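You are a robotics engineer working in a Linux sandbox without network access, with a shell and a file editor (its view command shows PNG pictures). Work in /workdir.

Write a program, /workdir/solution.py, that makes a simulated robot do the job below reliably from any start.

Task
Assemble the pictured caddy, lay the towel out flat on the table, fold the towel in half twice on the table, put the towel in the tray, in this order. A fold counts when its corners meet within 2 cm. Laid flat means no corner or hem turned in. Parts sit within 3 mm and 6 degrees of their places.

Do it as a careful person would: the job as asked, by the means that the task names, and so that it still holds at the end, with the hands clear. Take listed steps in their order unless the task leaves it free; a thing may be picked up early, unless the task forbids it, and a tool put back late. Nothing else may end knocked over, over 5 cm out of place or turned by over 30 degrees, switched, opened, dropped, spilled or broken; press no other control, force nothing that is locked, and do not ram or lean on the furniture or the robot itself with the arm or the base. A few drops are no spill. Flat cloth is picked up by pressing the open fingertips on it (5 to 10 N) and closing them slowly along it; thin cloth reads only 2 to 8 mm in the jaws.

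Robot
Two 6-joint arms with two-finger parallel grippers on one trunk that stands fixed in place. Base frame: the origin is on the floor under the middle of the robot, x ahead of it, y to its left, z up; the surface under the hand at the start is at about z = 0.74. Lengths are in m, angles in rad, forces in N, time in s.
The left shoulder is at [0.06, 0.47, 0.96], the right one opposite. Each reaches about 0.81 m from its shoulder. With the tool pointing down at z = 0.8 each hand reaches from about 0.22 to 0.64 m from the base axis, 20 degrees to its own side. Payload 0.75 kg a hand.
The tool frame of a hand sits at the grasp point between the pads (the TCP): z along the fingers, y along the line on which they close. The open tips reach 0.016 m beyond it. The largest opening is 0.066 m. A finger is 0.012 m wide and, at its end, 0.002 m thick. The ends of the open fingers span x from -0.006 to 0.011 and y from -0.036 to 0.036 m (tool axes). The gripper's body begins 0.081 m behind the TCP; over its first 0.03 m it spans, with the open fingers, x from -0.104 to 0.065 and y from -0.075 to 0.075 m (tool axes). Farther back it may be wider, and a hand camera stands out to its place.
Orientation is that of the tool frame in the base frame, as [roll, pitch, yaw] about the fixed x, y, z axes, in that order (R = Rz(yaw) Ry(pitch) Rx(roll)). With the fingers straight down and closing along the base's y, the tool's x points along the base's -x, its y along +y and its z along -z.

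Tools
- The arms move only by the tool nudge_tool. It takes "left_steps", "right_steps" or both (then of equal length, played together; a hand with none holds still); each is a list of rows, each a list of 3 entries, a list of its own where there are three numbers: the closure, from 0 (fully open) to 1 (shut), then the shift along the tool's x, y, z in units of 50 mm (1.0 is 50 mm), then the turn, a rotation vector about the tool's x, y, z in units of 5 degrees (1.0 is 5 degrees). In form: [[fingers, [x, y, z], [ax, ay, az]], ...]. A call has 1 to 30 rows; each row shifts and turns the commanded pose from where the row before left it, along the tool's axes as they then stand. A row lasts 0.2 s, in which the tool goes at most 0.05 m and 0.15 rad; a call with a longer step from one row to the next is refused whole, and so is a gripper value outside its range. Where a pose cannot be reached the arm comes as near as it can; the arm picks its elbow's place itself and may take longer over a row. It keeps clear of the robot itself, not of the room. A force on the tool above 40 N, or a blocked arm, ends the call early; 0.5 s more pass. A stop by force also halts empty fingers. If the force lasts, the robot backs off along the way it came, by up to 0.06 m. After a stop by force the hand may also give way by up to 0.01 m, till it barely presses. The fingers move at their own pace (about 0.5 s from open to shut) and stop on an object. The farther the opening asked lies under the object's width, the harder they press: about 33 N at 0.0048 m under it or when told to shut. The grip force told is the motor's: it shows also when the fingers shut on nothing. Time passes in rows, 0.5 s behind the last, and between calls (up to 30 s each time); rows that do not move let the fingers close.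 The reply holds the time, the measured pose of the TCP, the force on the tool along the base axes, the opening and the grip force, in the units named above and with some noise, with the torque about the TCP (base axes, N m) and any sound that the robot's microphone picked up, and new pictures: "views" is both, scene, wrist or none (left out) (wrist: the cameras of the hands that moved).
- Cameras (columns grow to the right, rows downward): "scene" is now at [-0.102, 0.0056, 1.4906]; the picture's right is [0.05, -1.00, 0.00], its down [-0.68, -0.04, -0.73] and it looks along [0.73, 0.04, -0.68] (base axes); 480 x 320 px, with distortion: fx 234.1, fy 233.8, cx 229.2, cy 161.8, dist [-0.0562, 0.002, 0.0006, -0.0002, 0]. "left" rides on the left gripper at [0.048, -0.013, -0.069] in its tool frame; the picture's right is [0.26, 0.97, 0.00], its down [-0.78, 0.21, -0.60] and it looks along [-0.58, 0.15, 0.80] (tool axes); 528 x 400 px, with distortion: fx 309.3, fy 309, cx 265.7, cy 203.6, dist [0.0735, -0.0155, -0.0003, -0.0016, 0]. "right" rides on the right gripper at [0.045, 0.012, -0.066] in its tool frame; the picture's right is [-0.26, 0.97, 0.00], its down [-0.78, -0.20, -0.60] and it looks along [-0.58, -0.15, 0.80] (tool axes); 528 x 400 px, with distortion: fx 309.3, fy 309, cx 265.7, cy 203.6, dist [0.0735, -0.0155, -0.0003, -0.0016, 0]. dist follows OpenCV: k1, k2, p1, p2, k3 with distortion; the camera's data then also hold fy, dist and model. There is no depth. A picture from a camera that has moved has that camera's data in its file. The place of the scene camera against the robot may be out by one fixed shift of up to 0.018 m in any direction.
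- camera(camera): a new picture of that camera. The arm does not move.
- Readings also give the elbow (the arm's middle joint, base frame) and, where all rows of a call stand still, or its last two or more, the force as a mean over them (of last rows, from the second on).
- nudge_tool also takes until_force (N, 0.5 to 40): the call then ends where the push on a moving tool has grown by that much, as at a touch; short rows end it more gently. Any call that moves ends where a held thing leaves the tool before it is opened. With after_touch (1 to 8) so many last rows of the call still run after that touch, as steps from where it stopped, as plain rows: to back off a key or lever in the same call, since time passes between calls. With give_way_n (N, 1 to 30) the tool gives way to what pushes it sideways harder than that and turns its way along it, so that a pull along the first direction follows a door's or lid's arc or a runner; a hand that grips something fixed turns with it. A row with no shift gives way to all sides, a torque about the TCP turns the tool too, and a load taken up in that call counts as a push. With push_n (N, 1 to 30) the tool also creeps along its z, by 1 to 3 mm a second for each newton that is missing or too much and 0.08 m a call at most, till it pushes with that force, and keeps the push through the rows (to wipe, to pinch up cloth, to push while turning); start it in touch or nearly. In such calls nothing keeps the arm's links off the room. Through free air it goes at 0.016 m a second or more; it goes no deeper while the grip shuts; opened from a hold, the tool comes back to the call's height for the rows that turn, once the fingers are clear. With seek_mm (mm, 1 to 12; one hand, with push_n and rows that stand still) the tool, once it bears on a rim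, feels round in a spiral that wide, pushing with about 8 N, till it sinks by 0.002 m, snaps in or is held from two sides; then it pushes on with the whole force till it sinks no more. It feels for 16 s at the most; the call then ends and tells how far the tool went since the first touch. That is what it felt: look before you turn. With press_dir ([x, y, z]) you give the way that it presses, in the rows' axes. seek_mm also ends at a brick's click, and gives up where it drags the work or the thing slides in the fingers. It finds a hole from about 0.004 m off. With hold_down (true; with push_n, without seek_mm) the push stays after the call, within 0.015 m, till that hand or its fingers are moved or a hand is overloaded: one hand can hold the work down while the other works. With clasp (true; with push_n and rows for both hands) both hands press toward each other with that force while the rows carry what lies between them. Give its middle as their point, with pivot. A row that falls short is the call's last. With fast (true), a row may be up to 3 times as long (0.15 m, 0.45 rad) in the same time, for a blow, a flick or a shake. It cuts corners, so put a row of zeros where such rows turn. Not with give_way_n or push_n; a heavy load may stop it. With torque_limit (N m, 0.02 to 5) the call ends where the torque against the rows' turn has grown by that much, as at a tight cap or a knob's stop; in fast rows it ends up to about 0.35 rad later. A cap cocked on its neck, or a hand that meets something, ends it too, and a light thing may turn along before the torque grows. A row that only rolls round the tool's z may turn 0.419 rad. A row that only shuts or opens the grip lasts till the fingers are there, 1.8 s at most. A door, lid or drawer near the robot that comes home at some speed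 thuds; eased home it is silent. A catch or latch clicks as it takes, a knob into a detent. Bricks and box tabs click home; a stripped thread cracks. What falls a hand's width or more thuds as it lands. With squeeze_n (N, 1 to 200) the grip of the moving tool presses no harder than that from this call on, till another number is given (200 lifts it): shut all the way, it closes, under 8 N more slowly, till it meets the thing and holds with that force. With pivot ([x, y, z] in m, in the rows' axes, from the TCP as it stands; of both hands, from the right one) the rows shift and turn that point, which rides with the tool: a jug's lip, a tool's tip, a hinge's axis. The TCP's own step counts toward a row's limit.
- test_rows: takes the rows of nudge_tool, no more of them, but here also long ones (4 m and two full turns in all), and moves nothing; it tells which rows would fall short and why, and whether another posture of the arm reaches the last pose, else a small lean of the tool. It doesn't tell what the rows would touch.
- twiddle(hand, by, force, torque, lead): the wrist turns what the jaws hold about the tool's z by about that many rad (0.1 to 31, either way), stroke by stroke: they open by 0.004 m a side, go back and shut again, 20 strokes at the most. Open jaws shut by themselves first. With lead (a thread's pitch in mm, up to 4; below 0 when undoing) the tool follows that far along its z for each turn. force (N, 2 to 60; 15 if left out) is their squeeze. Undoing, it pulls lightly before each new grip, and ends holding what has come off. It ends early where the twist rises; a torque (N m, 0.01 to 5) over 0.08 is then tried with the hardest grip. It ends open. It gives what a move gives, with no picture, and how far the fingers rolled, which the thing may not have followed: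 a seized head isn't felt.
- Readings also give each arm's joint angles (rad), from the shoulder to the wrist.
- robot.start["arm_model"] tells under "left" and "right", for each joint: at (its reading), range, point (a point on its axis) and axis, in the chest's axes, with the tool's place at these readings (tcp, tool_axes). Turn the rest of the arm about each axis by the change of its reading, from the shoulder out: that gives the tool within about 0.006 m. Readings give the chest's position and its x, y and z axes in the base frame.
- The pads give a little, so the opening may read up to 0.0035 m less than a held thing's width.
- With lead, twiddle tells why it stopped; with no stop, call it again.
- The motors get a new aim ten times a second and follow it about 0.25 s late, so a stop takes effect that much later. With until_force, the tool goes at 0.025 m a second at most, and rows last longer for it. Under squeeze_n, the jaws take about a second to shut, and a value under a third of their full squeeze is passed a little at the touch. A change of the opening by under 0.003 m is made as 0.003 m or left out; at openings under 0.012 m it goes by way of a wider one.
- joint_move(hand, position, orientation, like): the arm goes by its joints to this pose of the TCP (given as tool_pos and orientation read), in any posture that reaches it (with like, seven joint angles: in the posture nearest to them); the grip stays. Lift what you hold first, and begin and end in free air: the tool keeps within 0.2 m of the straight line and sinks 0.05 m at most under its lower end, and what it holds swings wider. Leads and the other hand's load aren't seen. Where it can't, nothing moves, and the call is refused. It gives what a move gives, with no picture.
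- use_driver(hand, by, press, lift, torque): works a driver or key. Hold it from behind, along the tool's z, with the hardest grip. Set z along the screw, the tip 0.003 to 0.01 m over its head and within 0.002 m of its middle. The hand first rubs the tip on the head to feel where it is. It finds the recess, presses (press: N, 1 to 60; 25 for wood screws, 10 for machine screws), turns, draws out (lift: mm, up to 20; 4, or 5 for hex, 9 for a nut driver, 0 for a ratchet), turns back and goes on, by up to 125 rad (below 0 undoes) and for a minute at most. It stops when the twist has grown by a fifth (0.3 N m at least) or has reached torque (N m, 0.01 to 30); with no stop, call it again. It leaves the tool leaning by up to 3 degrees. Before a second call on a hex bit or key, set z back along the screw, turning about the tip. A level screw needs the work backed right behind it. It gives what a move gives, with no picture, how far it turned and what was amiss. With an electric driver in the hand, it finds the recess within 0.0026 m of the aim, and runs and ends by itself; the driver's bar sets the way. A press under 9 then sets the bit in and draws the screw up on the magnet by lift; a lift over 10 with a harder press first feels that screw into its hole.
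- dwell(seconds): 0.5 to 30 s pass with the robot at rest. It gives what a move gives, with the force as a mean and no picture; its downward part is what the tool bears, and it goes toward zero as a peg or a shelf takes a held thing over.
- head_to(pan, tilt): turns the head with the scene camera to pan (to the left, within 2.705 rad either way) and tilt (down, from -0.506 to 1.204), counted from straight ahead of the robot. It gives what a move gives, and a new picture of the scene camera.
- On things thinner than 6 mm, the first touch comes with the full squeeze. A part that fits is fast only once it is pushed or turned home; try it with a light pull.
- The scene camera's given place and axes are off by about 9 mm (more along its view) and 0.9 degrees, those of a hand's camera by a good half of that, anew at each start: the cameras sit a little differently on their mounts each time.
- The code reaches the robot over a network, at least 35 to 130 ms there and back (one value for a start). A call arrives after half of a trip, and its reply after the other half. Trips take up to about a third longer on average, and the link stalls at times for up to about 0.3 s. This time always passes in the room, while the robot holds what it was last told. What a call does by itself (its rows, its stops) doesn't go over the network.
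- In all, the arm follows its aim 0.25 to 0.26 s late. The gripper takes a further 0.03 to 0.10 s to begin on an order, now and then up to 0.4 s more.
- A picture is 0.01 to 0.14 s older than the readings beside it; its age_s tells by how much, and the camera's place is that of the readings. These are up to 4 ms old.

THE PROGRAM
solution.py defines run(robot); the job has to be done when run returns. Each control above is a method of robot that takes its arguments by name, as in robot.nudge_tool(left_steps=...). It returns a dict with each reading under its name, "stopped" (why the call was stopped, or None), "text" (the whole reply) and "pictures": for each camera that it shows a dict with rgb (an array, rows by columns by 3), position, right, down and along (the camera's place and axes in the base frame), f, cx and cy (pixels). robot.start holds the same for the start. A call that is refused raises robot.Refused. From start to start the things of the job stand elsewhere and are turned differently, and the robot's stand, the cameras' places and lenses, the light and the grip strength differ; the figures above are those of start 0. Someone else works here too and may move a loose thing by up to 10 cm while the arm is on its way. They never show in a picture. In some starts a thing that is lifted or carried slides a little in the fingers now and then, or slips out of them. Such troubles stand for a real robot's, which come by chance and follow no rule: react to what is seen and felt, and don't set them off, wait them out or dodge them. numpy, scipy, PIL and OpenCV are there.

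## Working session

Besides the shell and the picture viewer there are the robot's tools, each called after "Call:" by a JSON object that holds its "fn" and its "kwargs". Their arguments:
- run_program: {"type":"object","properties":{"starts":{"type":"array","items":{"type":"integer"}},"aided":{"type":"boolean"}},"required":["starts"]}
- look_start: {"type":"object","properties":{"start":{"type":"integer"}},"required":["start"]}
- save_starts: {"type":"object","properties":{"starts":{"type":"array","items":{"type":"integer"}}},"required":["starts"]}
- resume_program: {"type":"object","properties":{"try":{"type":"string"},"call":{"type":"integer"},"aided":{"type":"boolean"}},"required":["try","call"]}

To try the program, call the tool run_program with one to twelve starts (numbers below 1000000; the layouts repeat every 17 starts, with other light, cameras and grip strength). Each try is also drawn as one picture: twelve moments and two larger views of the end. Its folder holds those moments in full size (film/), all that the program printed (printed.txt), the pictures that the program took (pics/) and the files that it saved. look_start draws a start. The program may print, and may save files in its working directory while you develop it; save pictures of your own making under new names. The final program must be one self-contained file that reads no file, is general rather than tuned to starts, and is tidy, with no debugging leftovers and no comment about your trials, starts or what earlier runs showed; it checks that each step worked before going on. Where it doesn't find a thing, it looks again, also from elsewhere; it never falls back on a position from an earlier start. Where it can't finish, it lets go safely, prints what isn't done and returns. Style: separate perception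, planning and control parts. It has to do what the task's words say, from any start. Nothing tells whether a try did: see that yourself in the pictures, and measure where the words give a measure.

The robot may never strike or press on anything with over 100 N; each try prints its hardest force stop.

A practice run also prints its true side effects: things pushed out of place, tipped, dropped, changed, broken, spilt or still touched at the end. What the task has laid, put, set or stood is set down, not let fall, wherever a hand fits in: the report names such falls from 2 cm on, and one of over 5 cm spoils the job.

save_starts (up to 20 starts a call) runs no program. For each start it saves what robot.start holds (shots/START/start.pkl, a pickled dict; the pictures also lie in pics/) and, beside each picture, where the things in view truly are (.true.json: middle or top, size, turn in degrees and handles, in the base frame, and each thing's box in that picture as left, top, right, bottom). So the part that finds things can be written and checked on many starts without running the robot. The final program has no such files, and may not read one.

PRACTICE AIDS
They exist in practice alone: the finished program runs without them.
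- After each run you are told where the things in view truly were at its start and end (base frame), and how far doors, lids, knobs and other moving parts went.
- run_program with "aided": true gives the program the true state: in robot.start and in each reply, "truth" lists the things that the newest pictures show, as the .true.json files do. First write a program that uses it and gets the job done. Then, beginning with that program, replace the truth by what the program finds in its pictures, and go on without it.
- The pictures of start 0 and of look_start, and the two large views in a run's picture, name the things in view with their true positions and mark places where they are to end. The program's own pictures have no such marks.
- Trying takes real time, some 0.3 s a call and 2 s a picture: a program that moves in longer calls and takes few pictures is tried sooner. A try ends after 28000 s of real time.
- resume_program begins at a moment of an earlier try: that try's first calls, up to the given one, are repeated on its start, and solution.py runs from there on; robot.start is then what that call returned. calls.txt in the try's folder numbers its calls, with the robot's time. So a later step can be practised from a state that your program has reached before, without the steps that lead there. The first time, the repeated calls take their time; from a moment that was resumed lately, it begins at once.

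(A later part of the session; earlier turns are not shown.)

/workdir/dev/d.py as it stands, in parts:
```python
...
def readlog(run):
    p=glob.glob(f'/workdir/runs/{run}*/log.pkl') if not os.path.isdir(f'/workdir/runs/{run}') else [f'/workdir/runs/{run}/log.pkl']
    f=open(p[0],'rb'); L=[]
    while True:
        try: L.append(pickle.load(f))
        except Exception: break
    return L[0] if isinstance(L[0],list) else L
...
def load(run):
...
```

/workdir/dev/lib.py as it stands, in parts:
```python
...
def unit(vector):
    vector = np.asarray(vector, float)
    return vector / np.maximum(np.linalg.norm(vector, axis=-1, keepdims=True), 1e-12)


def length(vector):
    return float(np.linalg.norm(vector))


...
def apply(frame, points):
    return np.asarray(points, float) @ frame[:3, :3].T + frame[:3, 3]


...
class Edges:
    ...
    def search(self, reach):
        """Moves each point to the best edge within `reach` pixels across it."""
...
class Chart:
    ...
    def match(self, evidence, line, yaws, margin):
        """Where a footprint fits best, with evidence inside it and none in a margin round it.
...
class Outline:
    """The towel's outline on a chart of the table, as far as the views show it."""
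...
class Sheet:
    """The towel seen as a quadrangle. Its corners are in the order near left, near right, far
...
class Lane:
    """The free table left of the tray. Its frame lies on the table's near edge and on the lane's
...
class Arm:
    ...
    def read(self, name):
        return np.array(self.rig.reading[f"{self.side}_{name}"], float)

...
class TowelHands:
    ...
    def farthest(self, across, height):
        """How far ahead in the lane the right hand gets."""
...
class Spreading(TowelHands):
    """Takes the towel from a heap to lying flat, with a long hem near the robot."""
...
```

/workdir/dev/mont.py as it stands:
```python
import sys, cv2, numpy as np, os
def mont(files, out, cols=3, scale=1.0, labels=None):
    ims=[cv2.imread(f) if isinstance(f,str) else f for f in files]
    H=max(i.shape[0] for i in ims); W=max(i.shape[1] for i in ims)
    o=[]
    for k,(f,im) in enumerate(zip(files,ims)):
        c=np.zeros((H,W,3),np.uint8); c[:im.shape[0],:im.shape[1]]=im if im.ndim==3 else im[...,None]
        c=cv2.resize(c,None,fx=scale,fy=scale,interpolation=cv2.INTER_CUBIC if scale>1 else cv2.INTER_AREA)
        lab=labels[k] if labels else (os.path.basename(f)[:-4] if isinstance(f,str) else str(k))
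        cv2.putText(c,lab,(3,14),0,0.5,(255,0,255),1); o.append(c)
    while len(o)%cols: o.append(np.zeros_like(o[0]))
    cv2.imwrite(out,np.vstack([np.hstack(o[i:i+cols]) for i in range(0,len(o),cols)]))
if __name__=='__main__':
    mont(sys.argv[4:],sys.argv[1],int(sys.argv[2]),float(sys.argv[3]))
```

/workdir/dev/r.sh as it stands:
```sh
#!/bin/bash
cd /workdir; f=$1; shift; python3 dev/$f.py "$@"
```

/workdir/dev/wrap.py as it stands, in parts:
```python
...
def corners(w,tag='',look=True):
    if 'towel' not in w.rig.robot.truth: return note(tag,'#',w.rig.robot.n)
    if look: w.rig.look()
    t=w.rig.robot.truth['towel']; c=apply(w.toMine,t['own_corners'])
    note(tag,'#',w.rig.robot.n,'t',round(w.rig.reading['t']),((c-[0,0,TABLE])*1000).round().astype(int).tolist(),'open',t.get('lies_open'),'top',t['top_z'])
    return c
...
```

```bash
cd /workdir; grep -h '^wall' runs/051_*/notes.txt | tr '\n' ';'
```

```text
wall 2115 cpu 23;wall 3209 cpu 53;wall 3201 cpu 47;wall 3200 cpu 35;wall 3206 cpu 37;wall 3210 cpu 34;wall 3201 cpu 28;wall 1557 cpu 27;wall 2302 cpu 22;wall 3206 cpu 29;wall 3214 cpu 40;wall 3200 cpu 43;
```

```bash
cd /workdir && cat > dev/t82.py <<'E'
from d import *
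import collections
for run in ['051_start0','051_start15','051_start26']:
    L=readlog(run); t0=0; S=collections.defaultdict(lambda:np.zeros(4))
    for n,k,r in L[1:]:
        rows=len(k.get('left_steps',k.get('right_steps',[]))); dt=r.get('t',t0)-t0; t0=r.get('t',t0)
        S[n+('+pic' if r.get('pictures') else '')]+=[1,rows*.2+.5*(rows>0),dt,r['wall']]
    print(run,{k:v.round().tolist() for k,v in S.items()})
E
dev/r.sh t82; cat src/32_lane.py src/34_grasps.py | head -120
```

```text
051_start0 {'head_to+pic': [1.0, 0.0, 1.0, 2.0], 'joint_move': [10.0, 0.0, 9.0, 35.0], 'nudge_tool': [184.0, 454.0, 548.0, 1744.0], 'camera+pic': [73.0, 0.0, 0.0, 107.0], 'nudge_tool+pic': [25.0, 91.0, 104.0, 205.0]}
051_start15 {'head_to+pic': [1.0, 0.0, 1.0, 2.0], 'joint_move': [44.0, 0.0, 35.0, 115.0], 'nudge_tool': [295.0, 736.0, 882.0, 2659.0], 'camera+pic': [110.0, 0.0, 0.0, 119.0], 'nudge_tool+pic': [36.0, 141.0, 163.0, 272.0]}
051_start26 {'head_to+pic': [1.0, 0.0, 1.0, 2.0], 'joint_move': [11.0, 0.0, 9.0, 30.0], 'nudge_tool': [143.0, 360.0, 433.0, 1291.0], 'camera+pic': [54.0, 0.0, 0.0, 68.0], 'nudge_tool+pic': [18.0, 72.0, 79.0, 140.0]}
# ======================================================================================
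# Planning: where on the table the towel is worked on
# ======================================================================================

class Lane:
    """The free table left of the tray. Its frame lies on the table's near edge and on the lane's
    right border; places in it are given as (ahead, across, height)."""

    def __init__(self, near_edge, left_edge, tray):
        corner = crossing((near_edge.place[:2], near_edge.pose()[:2, 1]), (left_edge.place[:2], left_edge.pose()[:2, 1]))
        table = pose(rot_z(near_edge.yaw - np.pi), point(corner, TABLE))
        free = -apply(inverse(table) @ tray.pose(), TRAY.solids[0])[:, 1].max()
        self.width = min(free - 0.03, max(0.505, corner[1] - 0.02))
        self.frame = table @ pose(position=(0, -self.width, 0))
        self.yaw = bearing(self.frame[:3, 0])
        self.chart = Chart((corner[0] - 0.04, corner[1] - 0.95), (corner[0] + 0.7, corner[1] + 0.04), 0.002)

    def at(self, ahead, across, height=0.0):
        return apply(self.frame, [ahead, across, height])

    def local(self, place):
        return apply(inverse(self.frame), point(place, TABLE))[:2]


def wheeling(start, end, steps=4):
    """Pairs of places that lead from one pair to another as if both hands held a rod."""
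    start, end = np.array(start), np.array(end)
    arm, angle = (start[0] - start[1]) / 2, wrap(bearing(end[0] - end[1]) - bearing(start[0] - start[1]))
    between = [(1 - share) * start.mean(0) + share * end.mean(0) + np.outer([1, -1], rot_z(share * angle) @ arm)
               for share in np.arange(1, steps) / steps]
    return between + [end]
# ======================================================================================
# Planning: how to hold, carry and set down the parts of the caddy
# ======================================================================================

# A part's pose in the tool frame, the height on it at which it is gripped, its width there, and
# how far the fingers open to take it and to let it go.
Hold = collections.namedtuple("Hold", "cost frame height width opening")


class Part:
    """A part of the caddy. Its `seat` is given in the caddy's frame, and lies `sunk` below the
    rim round it. Each of its `grips` is a height on it and its width there."""

    def __init__(self, name, shape, seat, sunk, grips, is_round=False, is_tight=False):
        self.name, self.shape, self.seat, self.sunk = name, shape, pose(position=seat), sunk
        self.grips, self.is_round, self.is_tight = grips, is_round, is_tight

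    def twins(self, frame):
        """The poses in which the part looks as it does at this one."""
        return [frame @ pose(rot_z(spin)) for spin in np.linspace(0, 2 * np.pi, 24 if self.is_round else 2, endpoint=False)]

    def holds(self):
        """The ways to hold it, cheapest first. The hand's camera sees more of a part that leans away from it."""
        pitches = np.arange(-2.2, 2.21, 0.1) if self.is_round else np.arange(-0.5, 0.51, 0.1)
        holds = []
        for (height, width), pitch, (spare, cost) in itertools.product(self.grips, pitches, ((0.022, 0.0), (0.011, 0.3))):
            rotation = rot_y(-pitch) @ pointing_down(0.0)
            frame = pose(rotation, [0.003, 0, FINGER_TIP - GRIP_DEPTH] - height * rotation[:, 2])
            holds.append(Hold(cost + abs(pitch) * (1.0 if pitch > 0 else 2.0), frame, height, width, min(OPENING, width + spare)))
        return sorted(holds, key=lambda hold: hold.cost)

    def way_in(self, goal, outward):
        """The part's poses on its way into its seat. Into a tight one it comes down tipped and a
        little short, slides outward till its low corner meets the rim, and is levelled there."""
        above = (self.sunk + 0.005) * UP
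        if not self.is_tight:
            return [shifted(goal, above), goal]
        way = max((goal[:3, :3] @ unit([x, y, 0]) for x in (1, -1) for y in (1, -1)), key=outward.dot)
        corner = max(apply(goal, self.shape.points * [1, 1, 0]), key=way.dot)
        tip = turn(0.17 * np.cross(UP, way))
        tipped, low = pose(tip, corner - tip @ corner) @ goal, 0.0025 * UP
        return [shifted(tipped, shift) for shift in (above - 0.0045 * way, low - 0.0045 * way, low + 0.003 * way)] + [
            shifted(goal, 0.002 * way - 0.001 * UP)]

    def misplacement(self, frame):
        """The offset, tilt and spin of the part against its seat, for a pose in the caddy's frame."""
        frame = inverse(self.seat) @ frame
        offset = apply(frame, self.shape.middle) - self.shape.middle
        spin = 0.0 if self.is_round else wrap(bearing(frame[:3, 0]), np.pi)
        return offset, np.arccos(np.clip(frame[2, 2], -1, 1)), spin


GRIP_DEPTH = 0.008  # how far the fingertips reach past the place at which they grip
PARTS = [Part("soap grid", GRID, (WELL_X, 0, CADDY_FLOOR), CADDY_TOP - CADDY_FLOOR, [(0.019, 0.056)], is_tight=True),
         Part("cup", CUP, (RING_X, 0, CADDY_FLOOR), CADDY_TOP - CADDY_FLOOR, [(0.038, 0.052)], is_round=True, is_tight=True),
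         Part("soap", SOAP, (WELL_X, 0, CADDY_FLOOR + 0.02), 0.0, [(0.018, 0.044)]),
         Part("brush", BRUSH, (RING_X, 0, CADDY_FLOOR + 0.0037), 0.047, [(0.07, 0.026), (0.026, 0.038)], is_round=True)]
FACES = np.array([np.cos(rise) * heading(way) + np.sin(rise) * UP
                  for rise in (0, 0.47) for way in np.arange(16) * np.pi / 8] + [UP, -UP])


def gripper_points(opening):
    """Points all over the gripper, in the tool frame."""
    fingers = [[x, side * (opening / 2 + y), FINGER_TIP - up] for side in (1, -1)
               for up in (0, 0.008, 0.017, 0.028, 0.04, 0.055, 0.075)
               for x in np.linspace(-0.003 - 0.35 * up, 0.01 + 0.2 * up, 3) for y in (0, 0.003 + 0.42 * up)]
    body = itertools.product(np.linspace(-0.104, 0.065, 7), np.linspace(-0.075, 0.075, 6), [-0.081])
    wrist = [circle(0.06, z)[::4] for z in (-0.15, -0.2)]
    return np.vstack([fingers, list(body), HOUSING, *wrist])


class Room:
    """The free space over the table and between some bodies. The gripper keeps a `margin` from them."""

    def __init__(self, model, bodies, margin=0.002):
        self.model, self.margin, self.blocks = model, margin, []
        for body in bodies:
            frame = body.pose()
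            normals = FACES @ frame[:3, :3].T
            for solid in body.shape.solids:
                self.blocks.append((normals, (filled(solid) @ FACES.T).max(0) + normals @ frame[:3, 3]))

    def clearance(self, points):
        gaps = [(points @ normals.T - limits).max(1).min() for normals, limits in self.blocks]
        return min([points[:, 2].min() - TABLE + self.margin, *gaps])

    def effort(self, tool, points):
        """How awkward it is to bring the gripper to a pose; infinite if it can't be done."""
        if abs(tool[2, 1]) > 0.35 or tool[2, 2] > -0.3:
```

```bash
cd /workdir && cat > dev/t83.py <<'E'
# t83.py RUNS: after each fling: how far each own corner lies inside the corner of the outline; with the number of tip (T) and hem (h) pinches that it had
from d import *
import re,glob
for run in [d.split('/')[-1] for r in sys.argv[1].split(',') for d in sorted(glob.glob(f'/workdir/runs/{r}' if '_' in r else f'/workdir/runs/{r}_*'))]:
    lines=open(f'/workdir/runs/{run}/notes.txt').read().split('\n'); ns=[]; H=['']*4; kind='T'
    for j,line in enumerate(lines):
        if re.match(r'  (free|tail|peak)',line): kind='T'
        if line.startswith('  hem'): kind='h'
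        if line.startswith('diagonal'): kind='T'
        if (m:=re.search(r'pinch #.* w ([\d.]+) c (\d) \[(.*?)\]',line)) and float(m[1])>.001 and length(eval(m[3]))<45: H[int(m[2])]+=kind
        if re.search('MOVE fling',line) and (m:=next((m for l in lines[j:] if (m:=re.match(r'survey # (\d+)',l))),None)): ns.append((int(m[1]),list(H)))
    if not ns: continue
    rig,V,T=load(run); w=rig.w; lane=Lane(w.near_edge,w.left_edge,w.tray)
    for n,H in ns[:3]:
        v=max([v for v in V['scene'] if v.call<=n],key=lambda v:v.call); c=apply(w.toMine,v.truth['towel']['own_corners'])
        try: o=Outline([v],lane.chart,w); s=Sheet(o)
        except Failure: continue
        out=[]
        for i in range(4):
            k=np.linalg.norm(s.corners-c[i,:2],axis=1).argmin(); a=unit(s.corners[k-1]-s.corners[k])+unit(s.corners[(k+1)%4]-s.corners[k])
            out.append(f"{i}{'NNFF'[k]}{'lrrl'[k]} {H[i]:6s}{(c[i,:2]-s.corners[k])@unit(a)*1000:4.0f} z{(c[i,2]-.74)*1000:<3.0f}")
        print(f'{run[:3]}:{run[9:]:2s} {n:3d}',' | '.join(out))
E
dev/r.sh t83 051,048
```

```text
051:0  169 0Nr hh      -6 z5   | 1Fr TT      13 z25  | 2Fl TT       1 z1   | 3Nl ThTh     3 z13 
051:1   79 0Nr h       -0 z5   | 1Fr T       -2 z1   | 2Fl T       31 z1   | 3Nl Th       5 z11 
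051:1  132 0Fr hh      24 z1   | 1Nr Th       1 z8   | 2Nl Th      -3 z4   | 3Fl Thh      2 z1  
051:1  154 0Fr hh      -1 z1   | 1Nr Thh     -3 z8   | 2Nl Thh      0 z4   | 3Fl Thh     25 z6  
051:10 212 0Fl ThhT     2 z1   | 1Nl ThTh     7 z1   | 2Nr ThTh     1 z13  | 3Fr hhT     19 z11 
051:10 382 0Nr ThhTh    1 z5   | 1Fr ThThhT  17 z11  | 2Fl ThThhhT  11 z1   | 3Nl hhTTh    7 z8  
051:10 400 0Nr ThhThh   5 z4   | 1Fr ThThhT  15 z12  | 2Fl ThThhhT   8 z2   | 3Nl hhTThh   6 z9  
051:15 123 0Fl Th      15 z1   | 1Nl hh     -13 z17  | 2Nr Thh    -11 z12  | 3Fr Th      40 z19 
051:15 144 0Fl Th      14 z1   | 1Nl hhh    -14 z13  | 2Nr Thhh   -14 z7   | 3Fr Th      42 z18 
051:15 312 0Fl ThTTh   12 z1   | 1Nl hhhhTThh -10 z1   | 2Nr ThhhhThh -10 z10  | 3Fr ThTh    46 z13 
051:16 125 0Fr h        6 z9   | 1Nr Th      -0 z1   | 2Nl Th      -1 z1   | 3Fl Th      32 z1  
051:16 143 0Fr h        6 z11  | 1Nr Thh     13 z1   | 2Nl Thh     -1 z1   | 3Fl Th      16 z1  
051:16 178 0Nr hh     -15 z1   | 1Fr Thhh    11 z10  | 2Fl Thhh    -0 z1   | 3Nl Thh      8 z13 
051:2  270 0Nl hh       2 z4   | 1Fl ThT      4 z5   | 2Fr ThT     -1 z1   | 3Nr ThhTh   13 z1  
051:22 105 0Fr Th       3 z13  | 1Nr Thh     -1 z1   | 2Nl hh      -9 z1   | 3Fl Th       5 z1  
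051:26 103 0Fr h       39 z1   | 1Nr Th      -7 z13  | 2Nl Th       2 z4   | 3Fl Th      10 z1  
051:26 121 0Fr h        1 z1   | 1Nr Thh     -2 z17  | 2Nl Thh      1 z2   | 3Fl Th       8 z1  
051:4   80 0Nr h       -3 z6   | 1Fr T       14 z19  | 2Fl T        0 z2   | 3Nl Th       4 z1  
051:4  134 0Nr hhh     -6 z3   | 1Fr Th      12 z18  | 2Fl Th      -0 z1   | 3Nl Thhh    15 z1  
051:6   72 0Fr T        0 z1   | 1Nr Th       2 z1   | 2Nl h       -3 z1   | 3Fl T        9 z1  
051:6   94 0Fr T       -0 z1   | 1Nr Thh      5 z1   | 2Nl hh      -4 z8   | 3Fl T        7 z1  
051:6  294 0Nl TTThh    0 z12  | 1Fl ThhhTT  27 z1   | 2Fr hhhTT    1 z1   | 3Nr Thh     -0 z1  
051:8  152 0Fr hh       4 z2   | 1Nr Thh     11 z1   | 2Nl ThTh    -7 z1   | 3Fl Thh     13 z1  
048:18 284 0Nl Thhh    -4 z10  | 1Fl Thhh    13 z1   | 2Fr hTh      3 z1   | 3Nr Thhh    -1 z1  
048:19 107 0Fr h       -0 z2   | 1Nr Th      -4 z1   | 2Nl Th       5 z4   | 3Fl Th      13 z1  
048:20 104 0Fr T        0 z1   | 1Nr Th       3 z17  | 2Nl h       -3 z1   | 3Fl T        4 z1  
048:20 122 0Fr T       -1 z1   | 1Nr Thh     -1 z13  | 2Nl hh       2 z2   | 3Fl T        5 z1  
048:20 156 0Nr Th       5 z8   | 1Fr Thhh     0 z1   | 2Fl hhh     11 z1   | 3Nl Th      12 z13 
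048:21 174 0Fr T       -0 z1   | 1Nr Thhh     1 z6   | 2Nl h       -3 z1   | 3Fl T       11 z1  
048:21 193 0Fr T        1 z1   | 1Nr Thhhh   -0 z5   | 2Nl hh      -1 z1   | 3Fl T       10 z1  
048:23  96 0Fr T       -0 z1   | 1Nr Th      -2 z4   | 2Nl h        6 z1   | 3Fl T       15 z1  
048:24  92 0Fr T       11 z13  | 1Nr Th       1 z1   | 2Nl h        3 z1   | 3Fl T       34 z10 
048:26 106 0Nr h      -11 z1   | 1Fr T       -2 z3   | 2Fl T        0 z1   | 3Nl Th      11 z12 
048:27 147 0Fr T       35 z1   | 1Nr Th      -0 z4   | 2Nl h       -6 z8   | 3Fl T       11 z1  
```

```bash
cd /workdir && which gcc cc g++ clang tcc; python3 -c "import numba" ; cat src/40_control.py | sed -n 1,200p
```

```text
# ======================================================================================
# Control: moving the soft arms exactly, gripping, taking pictures
# ======================================================================================

ROW_TIME = 0.2
FRICTION = np.array([3.3, 17.0, 9.0, 3.5, 4.3, 4.5]) * 1e-3    # how far each joint trails its command
COMPLIANCE = np.array([2.1, 2.4, 1.1, 3.5, 3.5, 3.5]) * 1e-3   # rad that a joint gives per N m


def sag(joints, force):
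    """How far the joints give under the arm's weight and a force on the tool."""
    axes, pivots = joint_axes(joints)
    (_, _, tool), (elbow, wrist, tcp) = links(joints)
    loads = [(elbow / 2, -11.0 * UP, 2), ((elbow + wrist) / 2, -12.4 * UP, 3),
             (wrist + 0.08 * tool[:, 2], -11.0 * UP, 6), (tcp, force, 6)]
    torques = np.zeros(6)
    for place, load, carried_by in loads:
        torques[:carried_by] += (np.cross(place - pivots, load) * axes).sum(1)[:carried_by]
    return COMPLIANCE * torques


class Motion:
    """A planned run of one arm: for each row the joint angles, opening and force of pressing."""

    def __init__(self, arm):
        self.arm = arm
        self.steps = [(arm.joints, arm.opening, arm.press)]

    @property
    def tool(self):
        return self.arm.model.tool(self.steps[-1][0])

    def add(self, path, opening=None, press=None):
        _, old_opening, old_press = self.steps[-1]
        opening = old_opening if opening is None else opening
        press = old_press if press is None else press
        for share, joints in zip(np.linspace(0, 1, len(path) + 1)[1:], path):
            self.steps.append((joints, old_opening + share * (opening - old_opening),
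                               old_press + share * (press - old_press)))
        return self

    def rows_to(self, target, speed):
        distance, angle = separation(self.tool, target)
        return max(1, int(np.ceil(max(distance / speed, angle / 0.6) / ROW_TIME)))

    def line(self, target, speed=0.15, rows=None, **changes):
        """Goes on to a pose along a straight line."""
        start, path = self.tool, [self.steps[-1][0]]
        rows = rows or self.rows_to(target, speed)
        for share in np.linspace(0, 1, rows + 1)[1:]:
            joints = self.arm.model.solve(blend(start, target, share), path[-1])
            if joints is None:
                raise Failure(f"the {self.arm.side} arm cannot reach {target[:3, 3].round(2)}")
            path.append(joints)
        return self.add(path[1:], **changes)

    def shift(self, shift, speed=0.15, **options):
        return self.line(shifted(self.tool, shift), speed, **options)

    def swing(self, joints, speed=0.2, **changes):
        """Goes on to a posture by turning all joints evenly."""
        start = self.steps[-1][0]
        tools = [forward(q) for q in np.linspace(start, joints, 9)]
        distance, angle = np.sum([separation(a, b) for a, b in zip(tools, tools[1:])], 0)
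        rows = int(np.ceil(max(distance / speed, angle / 0.6, np.abs(joints - start).max() / 0.9, 0.01) / ROW_TIME))
        return self.add(np.linspace(start, joints, rows + 1)[1:], **changes)

    def reach(self, place, rotation, near=None, **options):
        joints = reaching(self.arm.model, place, rotation, near, **options)
        if joints is None:
            raise Failure(f"the {self.arm.side} arm cannot reach {place.round(2)}")
        return joints

    def turn_to(self, place, rotation):
        """The angle through which the tool turns on its way to a place."""
        return separation(self.tool, self.arm.model.tool(self.reach(place, rotation)))[1]

    def carry(self, place, rows, rotation):
        """Takes the fingertips straight to a place and the tool as near to a rotation as it gets there."""
        start, end, path = self.tool, self.arm.model.tool(self.reach(place, rotation)), [self.steps[-1][0]]
        for share in np.linspace(0, 1, rows + 1)[1:]:
            between = fingertips(start) + share * (place - fingertips(start))
            path.append(self.reach(between, blend(start, end, share)[:3, :3], path[-1], relaxed=FULL_STRETCH))
        return self.add(path[1:])

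    def goto(self, tool, speed=0.25, **changes):
        """Swings to the posture for a pose."""
        joints = self.arm.model.solve(tool)
        if joints is None:
            raise Failure(f"the {self.arm.side} arm cannot reach {tool[:3, 3].round(2)}")
        return self.swing(joints, speed, **changes)

    def wait(self, rows, **changes):
        return self.add([self.steps[-1][0]] * rows, **changes)

    def commands(self):
        """Poses to command, which lead the planned ones by the joints' friction and sag."""
        commands = []
        for (before, _, _), (joints, opening, press) in zip(self.steps, self.steps[1:]):
            loaded = sag(joints, press * UP)
            effort = joints - before + np.clip(sag(joints, 0 * UP) - loaded, -5e-4, 5e-4)
            lead = FRICTION * np.clip(effort / 5e-4, -1, 1)
            commands.append((self.arm.model.shoulder @ forward(joints + lead - loaded), opening))
        return commands


class Arm:
    """One arm with its gripper and camera."""

    def __init__(self, rig, side):
        self.rig, self.side = rig, side
        self.model = ArmModel(side)
        self.camera = Camera(rig.reading["pictures"][side], self.model, self.joints, self.width)
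        self.opening, self.press = OPENING, 0.0
        self.command = None

    def read(self, name):
        return np.array(self.rig.reading[f"{self.side}_{name}"], float)

    @property
    def joints(self):
        stated = pose(Rotation.from_euler("xyz", self.read("orientation")).as_matrix(), self.read("tool_pos"))
        angles = self.read("joint angles")[[0, 1, 3, 4, 5, 6]]
        if self.side == "left":
            angles *= [-1, 1, 1, -1, 1, -1]
        exact = backward(inverse(self.model.shoulder) @ stated, angles, 0.605)
        return angles if exact is None or np.abs(exact - angles).max() > 0.05 else exact

    @property
    def tool(self):
        return self.model.tool(self.joints)

    @property
    def width(self):
        return float(self.read("grip_width"))

    @property
    def tips(self):
        return fingertips(self.tool)

    @property
    def holds(self):
        return self.opening == 0 and self.width > 0.001

    def plan(self):
        return Motion(self)

    def take_over(self):
        """Makes the commanded pose known by commanding the pose at which the arm stands."""
        joints = self.joints
        self.command = self.model.shoulder @ forward(joints - sag(joints, 0 * UP))
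        angles = Rotation.from_matrix(self.command[:3, :3]).as_euler("xyz")
        self.rig.call("joint_move", hand=self.side, position=self.command[:3, 3].tolist(),
                      orientation=angles.tolist(), like=self.read("joint angles").tolist())

    def row(self, command, opening):
        step = inverse(self.command) @ command
        rotation = turn_vector(step[:3, :3])
        self.command = self.command @ pose(turn(rotation), step[:3, 3])
        return [float(np.clip(1 - opening / OPENING, 0, 1)), (step[:3, 3] / 0.05).tolist(),
                (rotation / np.radians(5)).tolist()]

    def settle(self, target, tolerance=0.0007):
        """Corrects what is left of the way to a pose."""
        for _ in range(3):
            distance, angle = separation(self.tool, target)
            if distance < tolerance and angle < 15 * tolerance:
                return
            self.rig.play(self.plan().line(target, 0.05))

    def land(self, target, tolerance=0.0006, axes=(1, 1, 0)):
        """Comes straight down to a pose again and again, each time allowing for the last miss along
        some axes, till it is met."""
        aim = target
        for _ in range(4):
            error = (self.tool - target)[:3, 3] * axes
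            if length(error) < tolerance:
                return
            aim = shifted(aim, -np.clip(error, -0.004, 0.004))
            self.rig.play(self.plan().shift(0.005 * UP, rows=2).line(shifted(aim, 0.005 * UP), rows=2).line(aim, rows=3))

    def view(self, picture):
        return View(self.camera, picture, self.joints, self.width)

    def look(self):
        return self.view(self.rig.call("camera", camera=self.side)["pictures"][self.side])


class Rig:
    """The robot: both arms and the scene camera."""

    def __init__(self, robot):
        self.robot = robot
        self.reading = dict(robot.start)
        self.camera = Camera(self.reading["pictures"]["scene"])
        self.left, self.right = Arm(self, "left"), Arm(self, "right")

    def call(self, tool, **arguments):
        try:
            reply = getattr(self.robot, tool)(**arguments)which: no gcc in (/usr/local/sbin:/usr/local/bin:/usr/sbin:/usr/bin:/sbin:/bin)
which: no cc in (/usr/local/sbin:/usr/local/bin:/usr/sbin:/usr/bin:/sbin:/bin)
which: no g++ in (/usr/local/sbin:/usr/local/bin:/usr/sbin:/usr/bin:/sbin:/bin)
which: no clang in (/usr/local/sbin:/usr/local/bin:/usr/sbin:/usr/bin:/sbin:/bin)
which: no tcc in (/usr/local/sbin:/usr/local/bin:/usr/sbin:/usr/bin:/sbin:/bin)
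Traceback (most recent call last):
  File "<string>", line 1, in <module>
    import numba
ModuleNotFoundError: No module named 'numba'
```

```bash
cd /workdir && cat src/30_planning.py | sed -n 1,153p
```

```text
# ======================================================================================
# Planning: postures from which to look and to grasp
# ======================================================================================

def feasible(plan, *arguments):
    """Whether a planning function finds what it is asked for."""
    with contextlib.suppress(Failure):
        return plan(*arguments) is not None
    return False


def resting_posture(side):
    """Folded back over the arm's own stand, out of the scene camera's view of the work."""
    return np.array([0.45 if side == "left" else -0.6, -0.75, 1.85, 0.0, 1.75, 0.0])


def gaze(eye_in_tool, eye, target, roll):
    """A tool pose whose camera stands at `eye` and shows the target in the part of its picture
    that the fingers leave free. With roll 0 the fingers close across the base's x axis."""
    sight = unit(eye_in_tool[:3, :3] @ [0.0, -0.33, 1.0])
    start = pointing_down(roll)
    wanted = unit(np.asarray(target) - eye)
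    axis = np.cross(start @ sight, wanted)
    rotation = turn(unit(axis) * np.arctan2(length(axis), start @ sight @ wanted)) @ start
    return pose(rotation, eye - rotation @ eye_in_tool[:3, 3])


def clear_of_stand(joints):
    """Whether the fingers and the gripper keep their distance from the plate and the post under the shoulder."""
    x, y, z = apply(forward(joints), [[0, 0, -0.01], [-0.02, 0, -0.125]]).T
    plate = np.hypot(np.maximum(x - 0.067, 0), np.maximum(z + 0.177, 0))
    post = np.hypot(np.maximum(np.hypot(x, y) - 0.04, 0), np.maximum(z + 0.08, 0))
    return (np.minimum(plate, post) > [0.122, 0.157]).all()


def comfortable(joints):
    """Whether a posture exists and keeps the wrist away from its singular and end positions."""
    return (joints is not None and joints[4] > 0.3 and abs(joints[3]) < 1.5 and abs(joints[5]) < 2.7
            and (joints[2] < 1.7 or clear_of_stand(joints)))


def survey_postures(model, eye_in_tool, targets, low, high, count):
    """Postures, as different as can be, that look at the targets from within a box."""
    random = np.random.default_rng(0)
    found = []
    for attempt in range(1500):
        which = attempt % len(targets)
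        eye = random.uniform(low, high)
        sight = targets[which] - eye
        tool = gaze(eye_in_tool, eye, targets[which], random.uniform(-2.4, 2.4))
        joints = model.solve(tool)
        steep = -sight[2] > 0.6 * length(sight)
        if comfortable(joints) and abs(joints[5]) < 1.7 and steep and tool[2, 2] < -0.5:
            found.append((which, joints))
    chosen = []
    for turn_number in range(count):
        options = [q for which, q in found if which == turn_number % len(targets)] or [q for _, q in found]
        if not options:
            raise Failure("no posture from which to look")
        weights = np.array([1.5, 1.5, 1.5, 1.0, 1.0, 0.6])
        chosen.append(max(options, key=lambda q: min((length((q - c) * weights) for c in chosen), default=0)))
    return chosen


def shortest_tour(start, postures):
    """The postures in an order that always goes on to the nearest."""
    postures, tour = list(postures), [start]
    while postures:
        tour.append(postures.pop(int(np.argmin([length(q - tour[-1]) for q in postures]))))
    return tour[1:]


FINGER_ENDS = np.array([[-0.003, 0, FINGER_TIP], [0.009, 0, FINGER_TIP]])
HOUSING = np.array([[x, y, z] for x in (-0.104, 0.065) for y in (-0.075, 0.075) for z in (-0.081, -0.111)])


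def fingertips(tool):
    """The place between the fingertips, at the height of their lowest end."""
    ends = apply(tool, FINGER_ENDS)
    return point(ends.mean(0), ends[:, 2].min())


def clears(model, tool):
    """Whether the gripper's body stays above what stands on the table."""
    corners = apply(tool, HOUSING)
    return (corners[:, 2] > model.floor(corners)).all()


def stretch(joints):
    return length(links(joints)[1][1])


def upright_yaw(tool):
    """The yaw that the tool has once its fingers are swung straight down."""
    axis = np.cross(tool[:3, 2], -UP)
    return bearing(-turn(unit(axis) * np.arctan2(length(axis), -tool[2, 2])) @ tool[:3, 0])


def pinch_pose(model, options, z=TABLE, tilt=0.0, sweep=0.0, like=None, least_lean=-0.75):
    """The easiest pose with the fingertips on the level z, for one of the options (cost, place,
    heading from the outer to the inner finger). `tilt` lowers the outer finger, `sweep` is
    the way that the hand goes as it shuts; the yaw stays within a quarter turn of `like`."""
    found = []
    for cost, place, axis in options:
        for yaw, lean in itertools.product((axis + np.pi / 2, axis - np.pi / 2), np.arange(least_lean, 0.96, 0.05)):
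            if like is not None and abs(wrap(yaw - like)) > np.pi / 2:
                continue
            tipping = turn(-tilt * heading(axis + np.pi / 2))
            tool = standing(point(place, z), tipping @ pointing_down(yaw, lean, yaw))
            joints, shut = model.solve(tool), standing(point(place, z) + sweep * heading(axis), tipping @ tool[:3, :3])
            if comfortable(joints) and clears(model, tool) and all(
                    comfortable(model.solve(each)) for each in (shifted(tool, 0.04 * UP), shut, shifted(shut, -sweep * heading(axis)))):
                found.append((cost + abs(lean) + 0.15 * abs(joints[5]) + 12 * max(0, stretch(joints) - 0.57), tool))
    if not found:
        raise Failure("a place on the towel is out of reach")
    return min(found, key=lambda entry: entry[0])[1]


def standing(place, rotation):
    """The tool pose that has the fingertips at a place."""
    return pose(rotation, place - fingertips(pose(rotation)))


def backed_off(model, tool, distance):
    """A posture from which the hand's camera sees the place of the fingertips of a pose."""
    for back in (distance, 0.75 * distance, 0.5 * distance):
        joints = model.solve(tool @ pose(position=(back / 3, 0, -back)))
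        if comfortable(joints):
            return joints
    return model.solve(shifted(tool, 0.04 * UP))


def swerves(axis, widest):
    """Headings round a wanted one, each with a cost that grows with its distance from it."""
    return [(2 * abs(swerve), axis + swerve) for swerve in widest * np.linspace(-1, 1, 9)]


def reaching(model, place, rotation, near=None, relaxed=0.585):
    """A posture with the fingertips at a place, for which the tool leans outward from the given
    rotation no more than it takes to keep the wrist within `relaxed` of the shoulder. Near the
    table the hand also turns its slim side down."""
    outward, posture = bearing(place - model.shoulder[:3, 3]), None
    spare = np.clip(wrap(outward - upright_yaw(pose(rotation))), -0.6, 0.6)
    for lean in np.arange(0, 1.9, 0.02):
        tools = (standing(place, turn(lean * heading(outward - np.pi / 2)) @ rot_z(share * spare) @ rotation)
                 for share in np.linspace(0, 1, 7))
        tool = next((tool for tool in tools if clears(model, tool)), None)
        joints = None if tool is None else model.solve(tool, near)
        if joints is not None and joints[4] > 0.2:
            posture = joints
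            if stretch(joints) < relaxed:
                break
    return posture
```

```bash
cd /workdir && cat > dev/fl.py <<'E'
# 2D chain model of the fling
import numpy as np, cv2, sys
N=17; DT=.001
def hand(rows,tau):
    # rows: (M,R) complex stations at .2 s; returns (T,M)
    M,R=rows.shape; T=int((R-1)*200+500); t=np.arange(T)/200; i=np.minimum(t.astype(int),R-2); f=np.clip(t-i,0,1)
    aim=rows[:,i]*(1-f)+rows[:,i+1]*f; out=np.empty((T,M),np.complex64); a=b=rows[:,0].copy()
    for k in range(T):
        a=a+(aim[:,k]-a)*DT/tau; b=b+(a-b)*DT/tau; out[k]=b
    return out
def sim(rows,L,drag,damp,tau,bend=.02,mu=.5,keep=False):
    H=hand(rows,tau); M=len(rows); l=np.float32(L/(N-1)); p=(H[0]-1j*l*np.arange(N)[:,None]).astype(np.complex64); v=0*p
    kb=np.float32(9.81*bend**3/l**4); slid=np.zeros(M); frames=[]; drag=np.float32(drag); damp=np.float32(damp); peak=np.zeros(M); far=np.zeros(M)
    for k in range(len(H)):
        a=np.full_like(p,-9.81j); c=p[:-2]-2*p[1:-1]+p[2:]; c*=kb; a[:-2]-=c; a[1:-1]+=2*c; a[2:]-=c
        if k%5==0:
            t=np.gradient(p,axis=0); n=1j*t/(abs(t)+1e-6); vn=(v*n.conj()).real; air=-drag*abs(vn)*vn*n-damp*v
        v+=(a+air)*np.float32(DT); q=p+v*np.float32(DT); q[0]=H[k]
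        for _ in range(2):
            for s in (0,1):
                d=q[s+1::2]-q[s:-1:2]; e=d*(.5-.5*l/(abs(d)+1e-9)); q[s+1::2]-=e; q[s:-1:2]+=e
                if s==0: q[1]-=e[0]; q[0]=H[k]
        pen=np.maximum(-q.imag,0); dx=(q-p).real; q+=1j*pen-np.clip(dx,-mu*pen,mu*pen)
        v=(q-p)/np.float32(DT); on=q[-1].imag<.002; tip=on&((q[-1]-q[-2]).real>0)
        slid=np.where(tip,slid+np.maximum(p[-1].real-q[-1].real,0),np.where(on,0,slid*0)); p=q
        if keep and k%100==0: frames.append(p.copy())
    flap=H[-1].real+L-p[-1].real
    return np.where(flap>.012,-flap,slid),frames
def legs(st,rows):
    out=[st[0]]
    for s,r in zip(st[1:],rows): out+=list(np.linspace(out[-1],s,r+1)[1:])
    return np.array(out)
def draw(frames,m=0,sc=560):
    im=np.full((330,560,3),255,np.uint8)
    for j,p in enumerate(frames):
        col=tuple(int(c) for c in cv2.applyColorMap(np.uint8([[255*j/len(frames)]]),cv2.COLORMAP_JET)[0,0])
        cv2.polylines(im,[np.int32(np.c_[(p[:,m].real+.3)*sc,320-p[:,m].imag*sc])],False,col,1,cv2.LINE_AA)
    cv2.line(im,(int(.3*sc),320),(560,320),(0,0,0)); return im
def old(end,h=.335): return legs([end-.19+1j*h,end+1j*h,end+1j*(h-.01),end-.04+1j*(h-.07),.2+.15j,.095+.035j,.07+.005j],(2,1,1,3,7,2))
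if __name__=='__main__':
    C=[(e,d,m,t) for e in (.26,.29,.33) for d,m in ((0,.3),(1.5,.3),(3,0),(0,2)) for t in (.06,.1)]
    r,F=sim(np.array([old(c[0]) for c in C]),.312,[c[1] for c in C],[c[2] for c in C],np.array([c[3] for c in C]),keep=True)
    for c,x in zip(C,r): print(c,round(x*1000))
    cv2.imwrite('/workdir/view/a.png',np.vstack([np.hstack([draw(F,m) for m in ms]) for ms in ((0,2,4),(16,18,20))]))
E
time python3 dev/fl.py | paste - - - - ; cat > dev/t84.py <<'E'
from d import *
for n in (0,1,3,4,10,16,15):
    rig,V,T=load(f'051_start{n}'); s=Spreading(rig.w); print(n,s.lane.frame[:2,3],round(s.lane.width,3),[round(s.farthest(.018,h),3) for h in (.005,.05,.1,.15,.2,.25,.3,.34,.4,.45)])
E
dev/r.sh t84
```

```text
(0.26, 0, 0.3, 0.06) -156	(0.26, 0, 0.3, 0.1) -117	(0.26, 1.5, 0.3, 0.06) -117	(0.26, 1.5, 0.3, 0.1) -89
(0.26, 3, 0, 0.06) -93	(0.26, 3, 0, 0.1) -78	(0.26, 0, 2, 0.06) -77	(0.26, 0, 2, 0.1) -72
(0.29, 0, 0.3, 0.06) -117	(0.29, 0, 0.3, 0.1) -117	(0.29, 1.5, 0.3, 0.06) -78	(0.29, 1.5, 0.3, 0.1) -64
(0.29, 3, 0, 0.06) -62	(0.29, 3, 0, 0.1) -56	(0.29, 0, 2, 0.06) -50	(0.29, 0, 2, 0.1) -45
(0.33, 0, 0.3, 0.06) -117	(0.33, 0, 0.3, 0.1) -78	(0.33, 1.5, 0.3, 0.06) -45	(0.33, 1.5, 0.3, 0.1) -33
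(0.33, 3, 0, 0.06) -30	(0.33, 3, 0, 0.1) -38	(0.33, 0, 2, 0.06) -21	(0.33, 0, 2, 0.1) -18
0 [ 0.241 -0.024] 0.505 [np.float64(0.34), np.float64(0.34), np.float64(0.34), np.float64(0.34), np.float64(0.34), np.float64(0.34), np.float64(0.34), np.float64(0.34), np.float64(0.34), np.float64(0.34)]
1 [0.294 0.035] 0.502 [np.float64(0.265), np.float64(0.325), np.float64(0.34), np.float64(0.34), np.float64(0.34), np.float64(0.34), np.float64(0.34), np.float64(0.34), np.float64(0.33), np.float64(0.31)]
3 [0.247 0.1  ] 0.488 [np.float64(0.24), np.float64(0.3), np.float64(0.33), np.float64(0.34), np.float64(0.34), np.float64(0.34), np.float64(0.34), np.float64(0.33), np.float64(0.315), np.float64(0.295)]
4 [0.245 0.084] 0.499 [np.float64(0.26), np.float64(0.315), np.float64(0.34), np.float64(0.34), np.float64(0.34), np.float64(0.34), np.float64(0.34), np.float64(0.34), np.float64(0.33), np.float64(0.305)]
10 [0.296 0.02 ] 0.516 [np.float64(0.275), np.float64(0.335), np.float64(0.34), np.float64(0.34), np.float64(0.34), np.float64(0.34), np.float64(0.34), np.float64(0.34), np.float64(0.34), np.float64(0.325)]
16 [ 0.295 -0.071] 0.505 [np.float64(0.34), np.float64(0.34), np.float64(0.34), np.float64(0.34), np.float64(0.34), np.float64(0.34), np.float64(0.34), np.float64(0.34), np.float64(0.34), np.float64(0.34)]
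15 [ 0.242 -0.117] 0.505 [np.float64(0.34), np.float64(0.34), np.float64(0.34), np.float64(0.34), np.float64(0.34), np.float64(0.34), np.float64(0.34), np.float64(0.34), np.float64(0.34), np.float64(0.34)]
real	0m0.887s
user	0m0.925s
sys	0m0.030s
```

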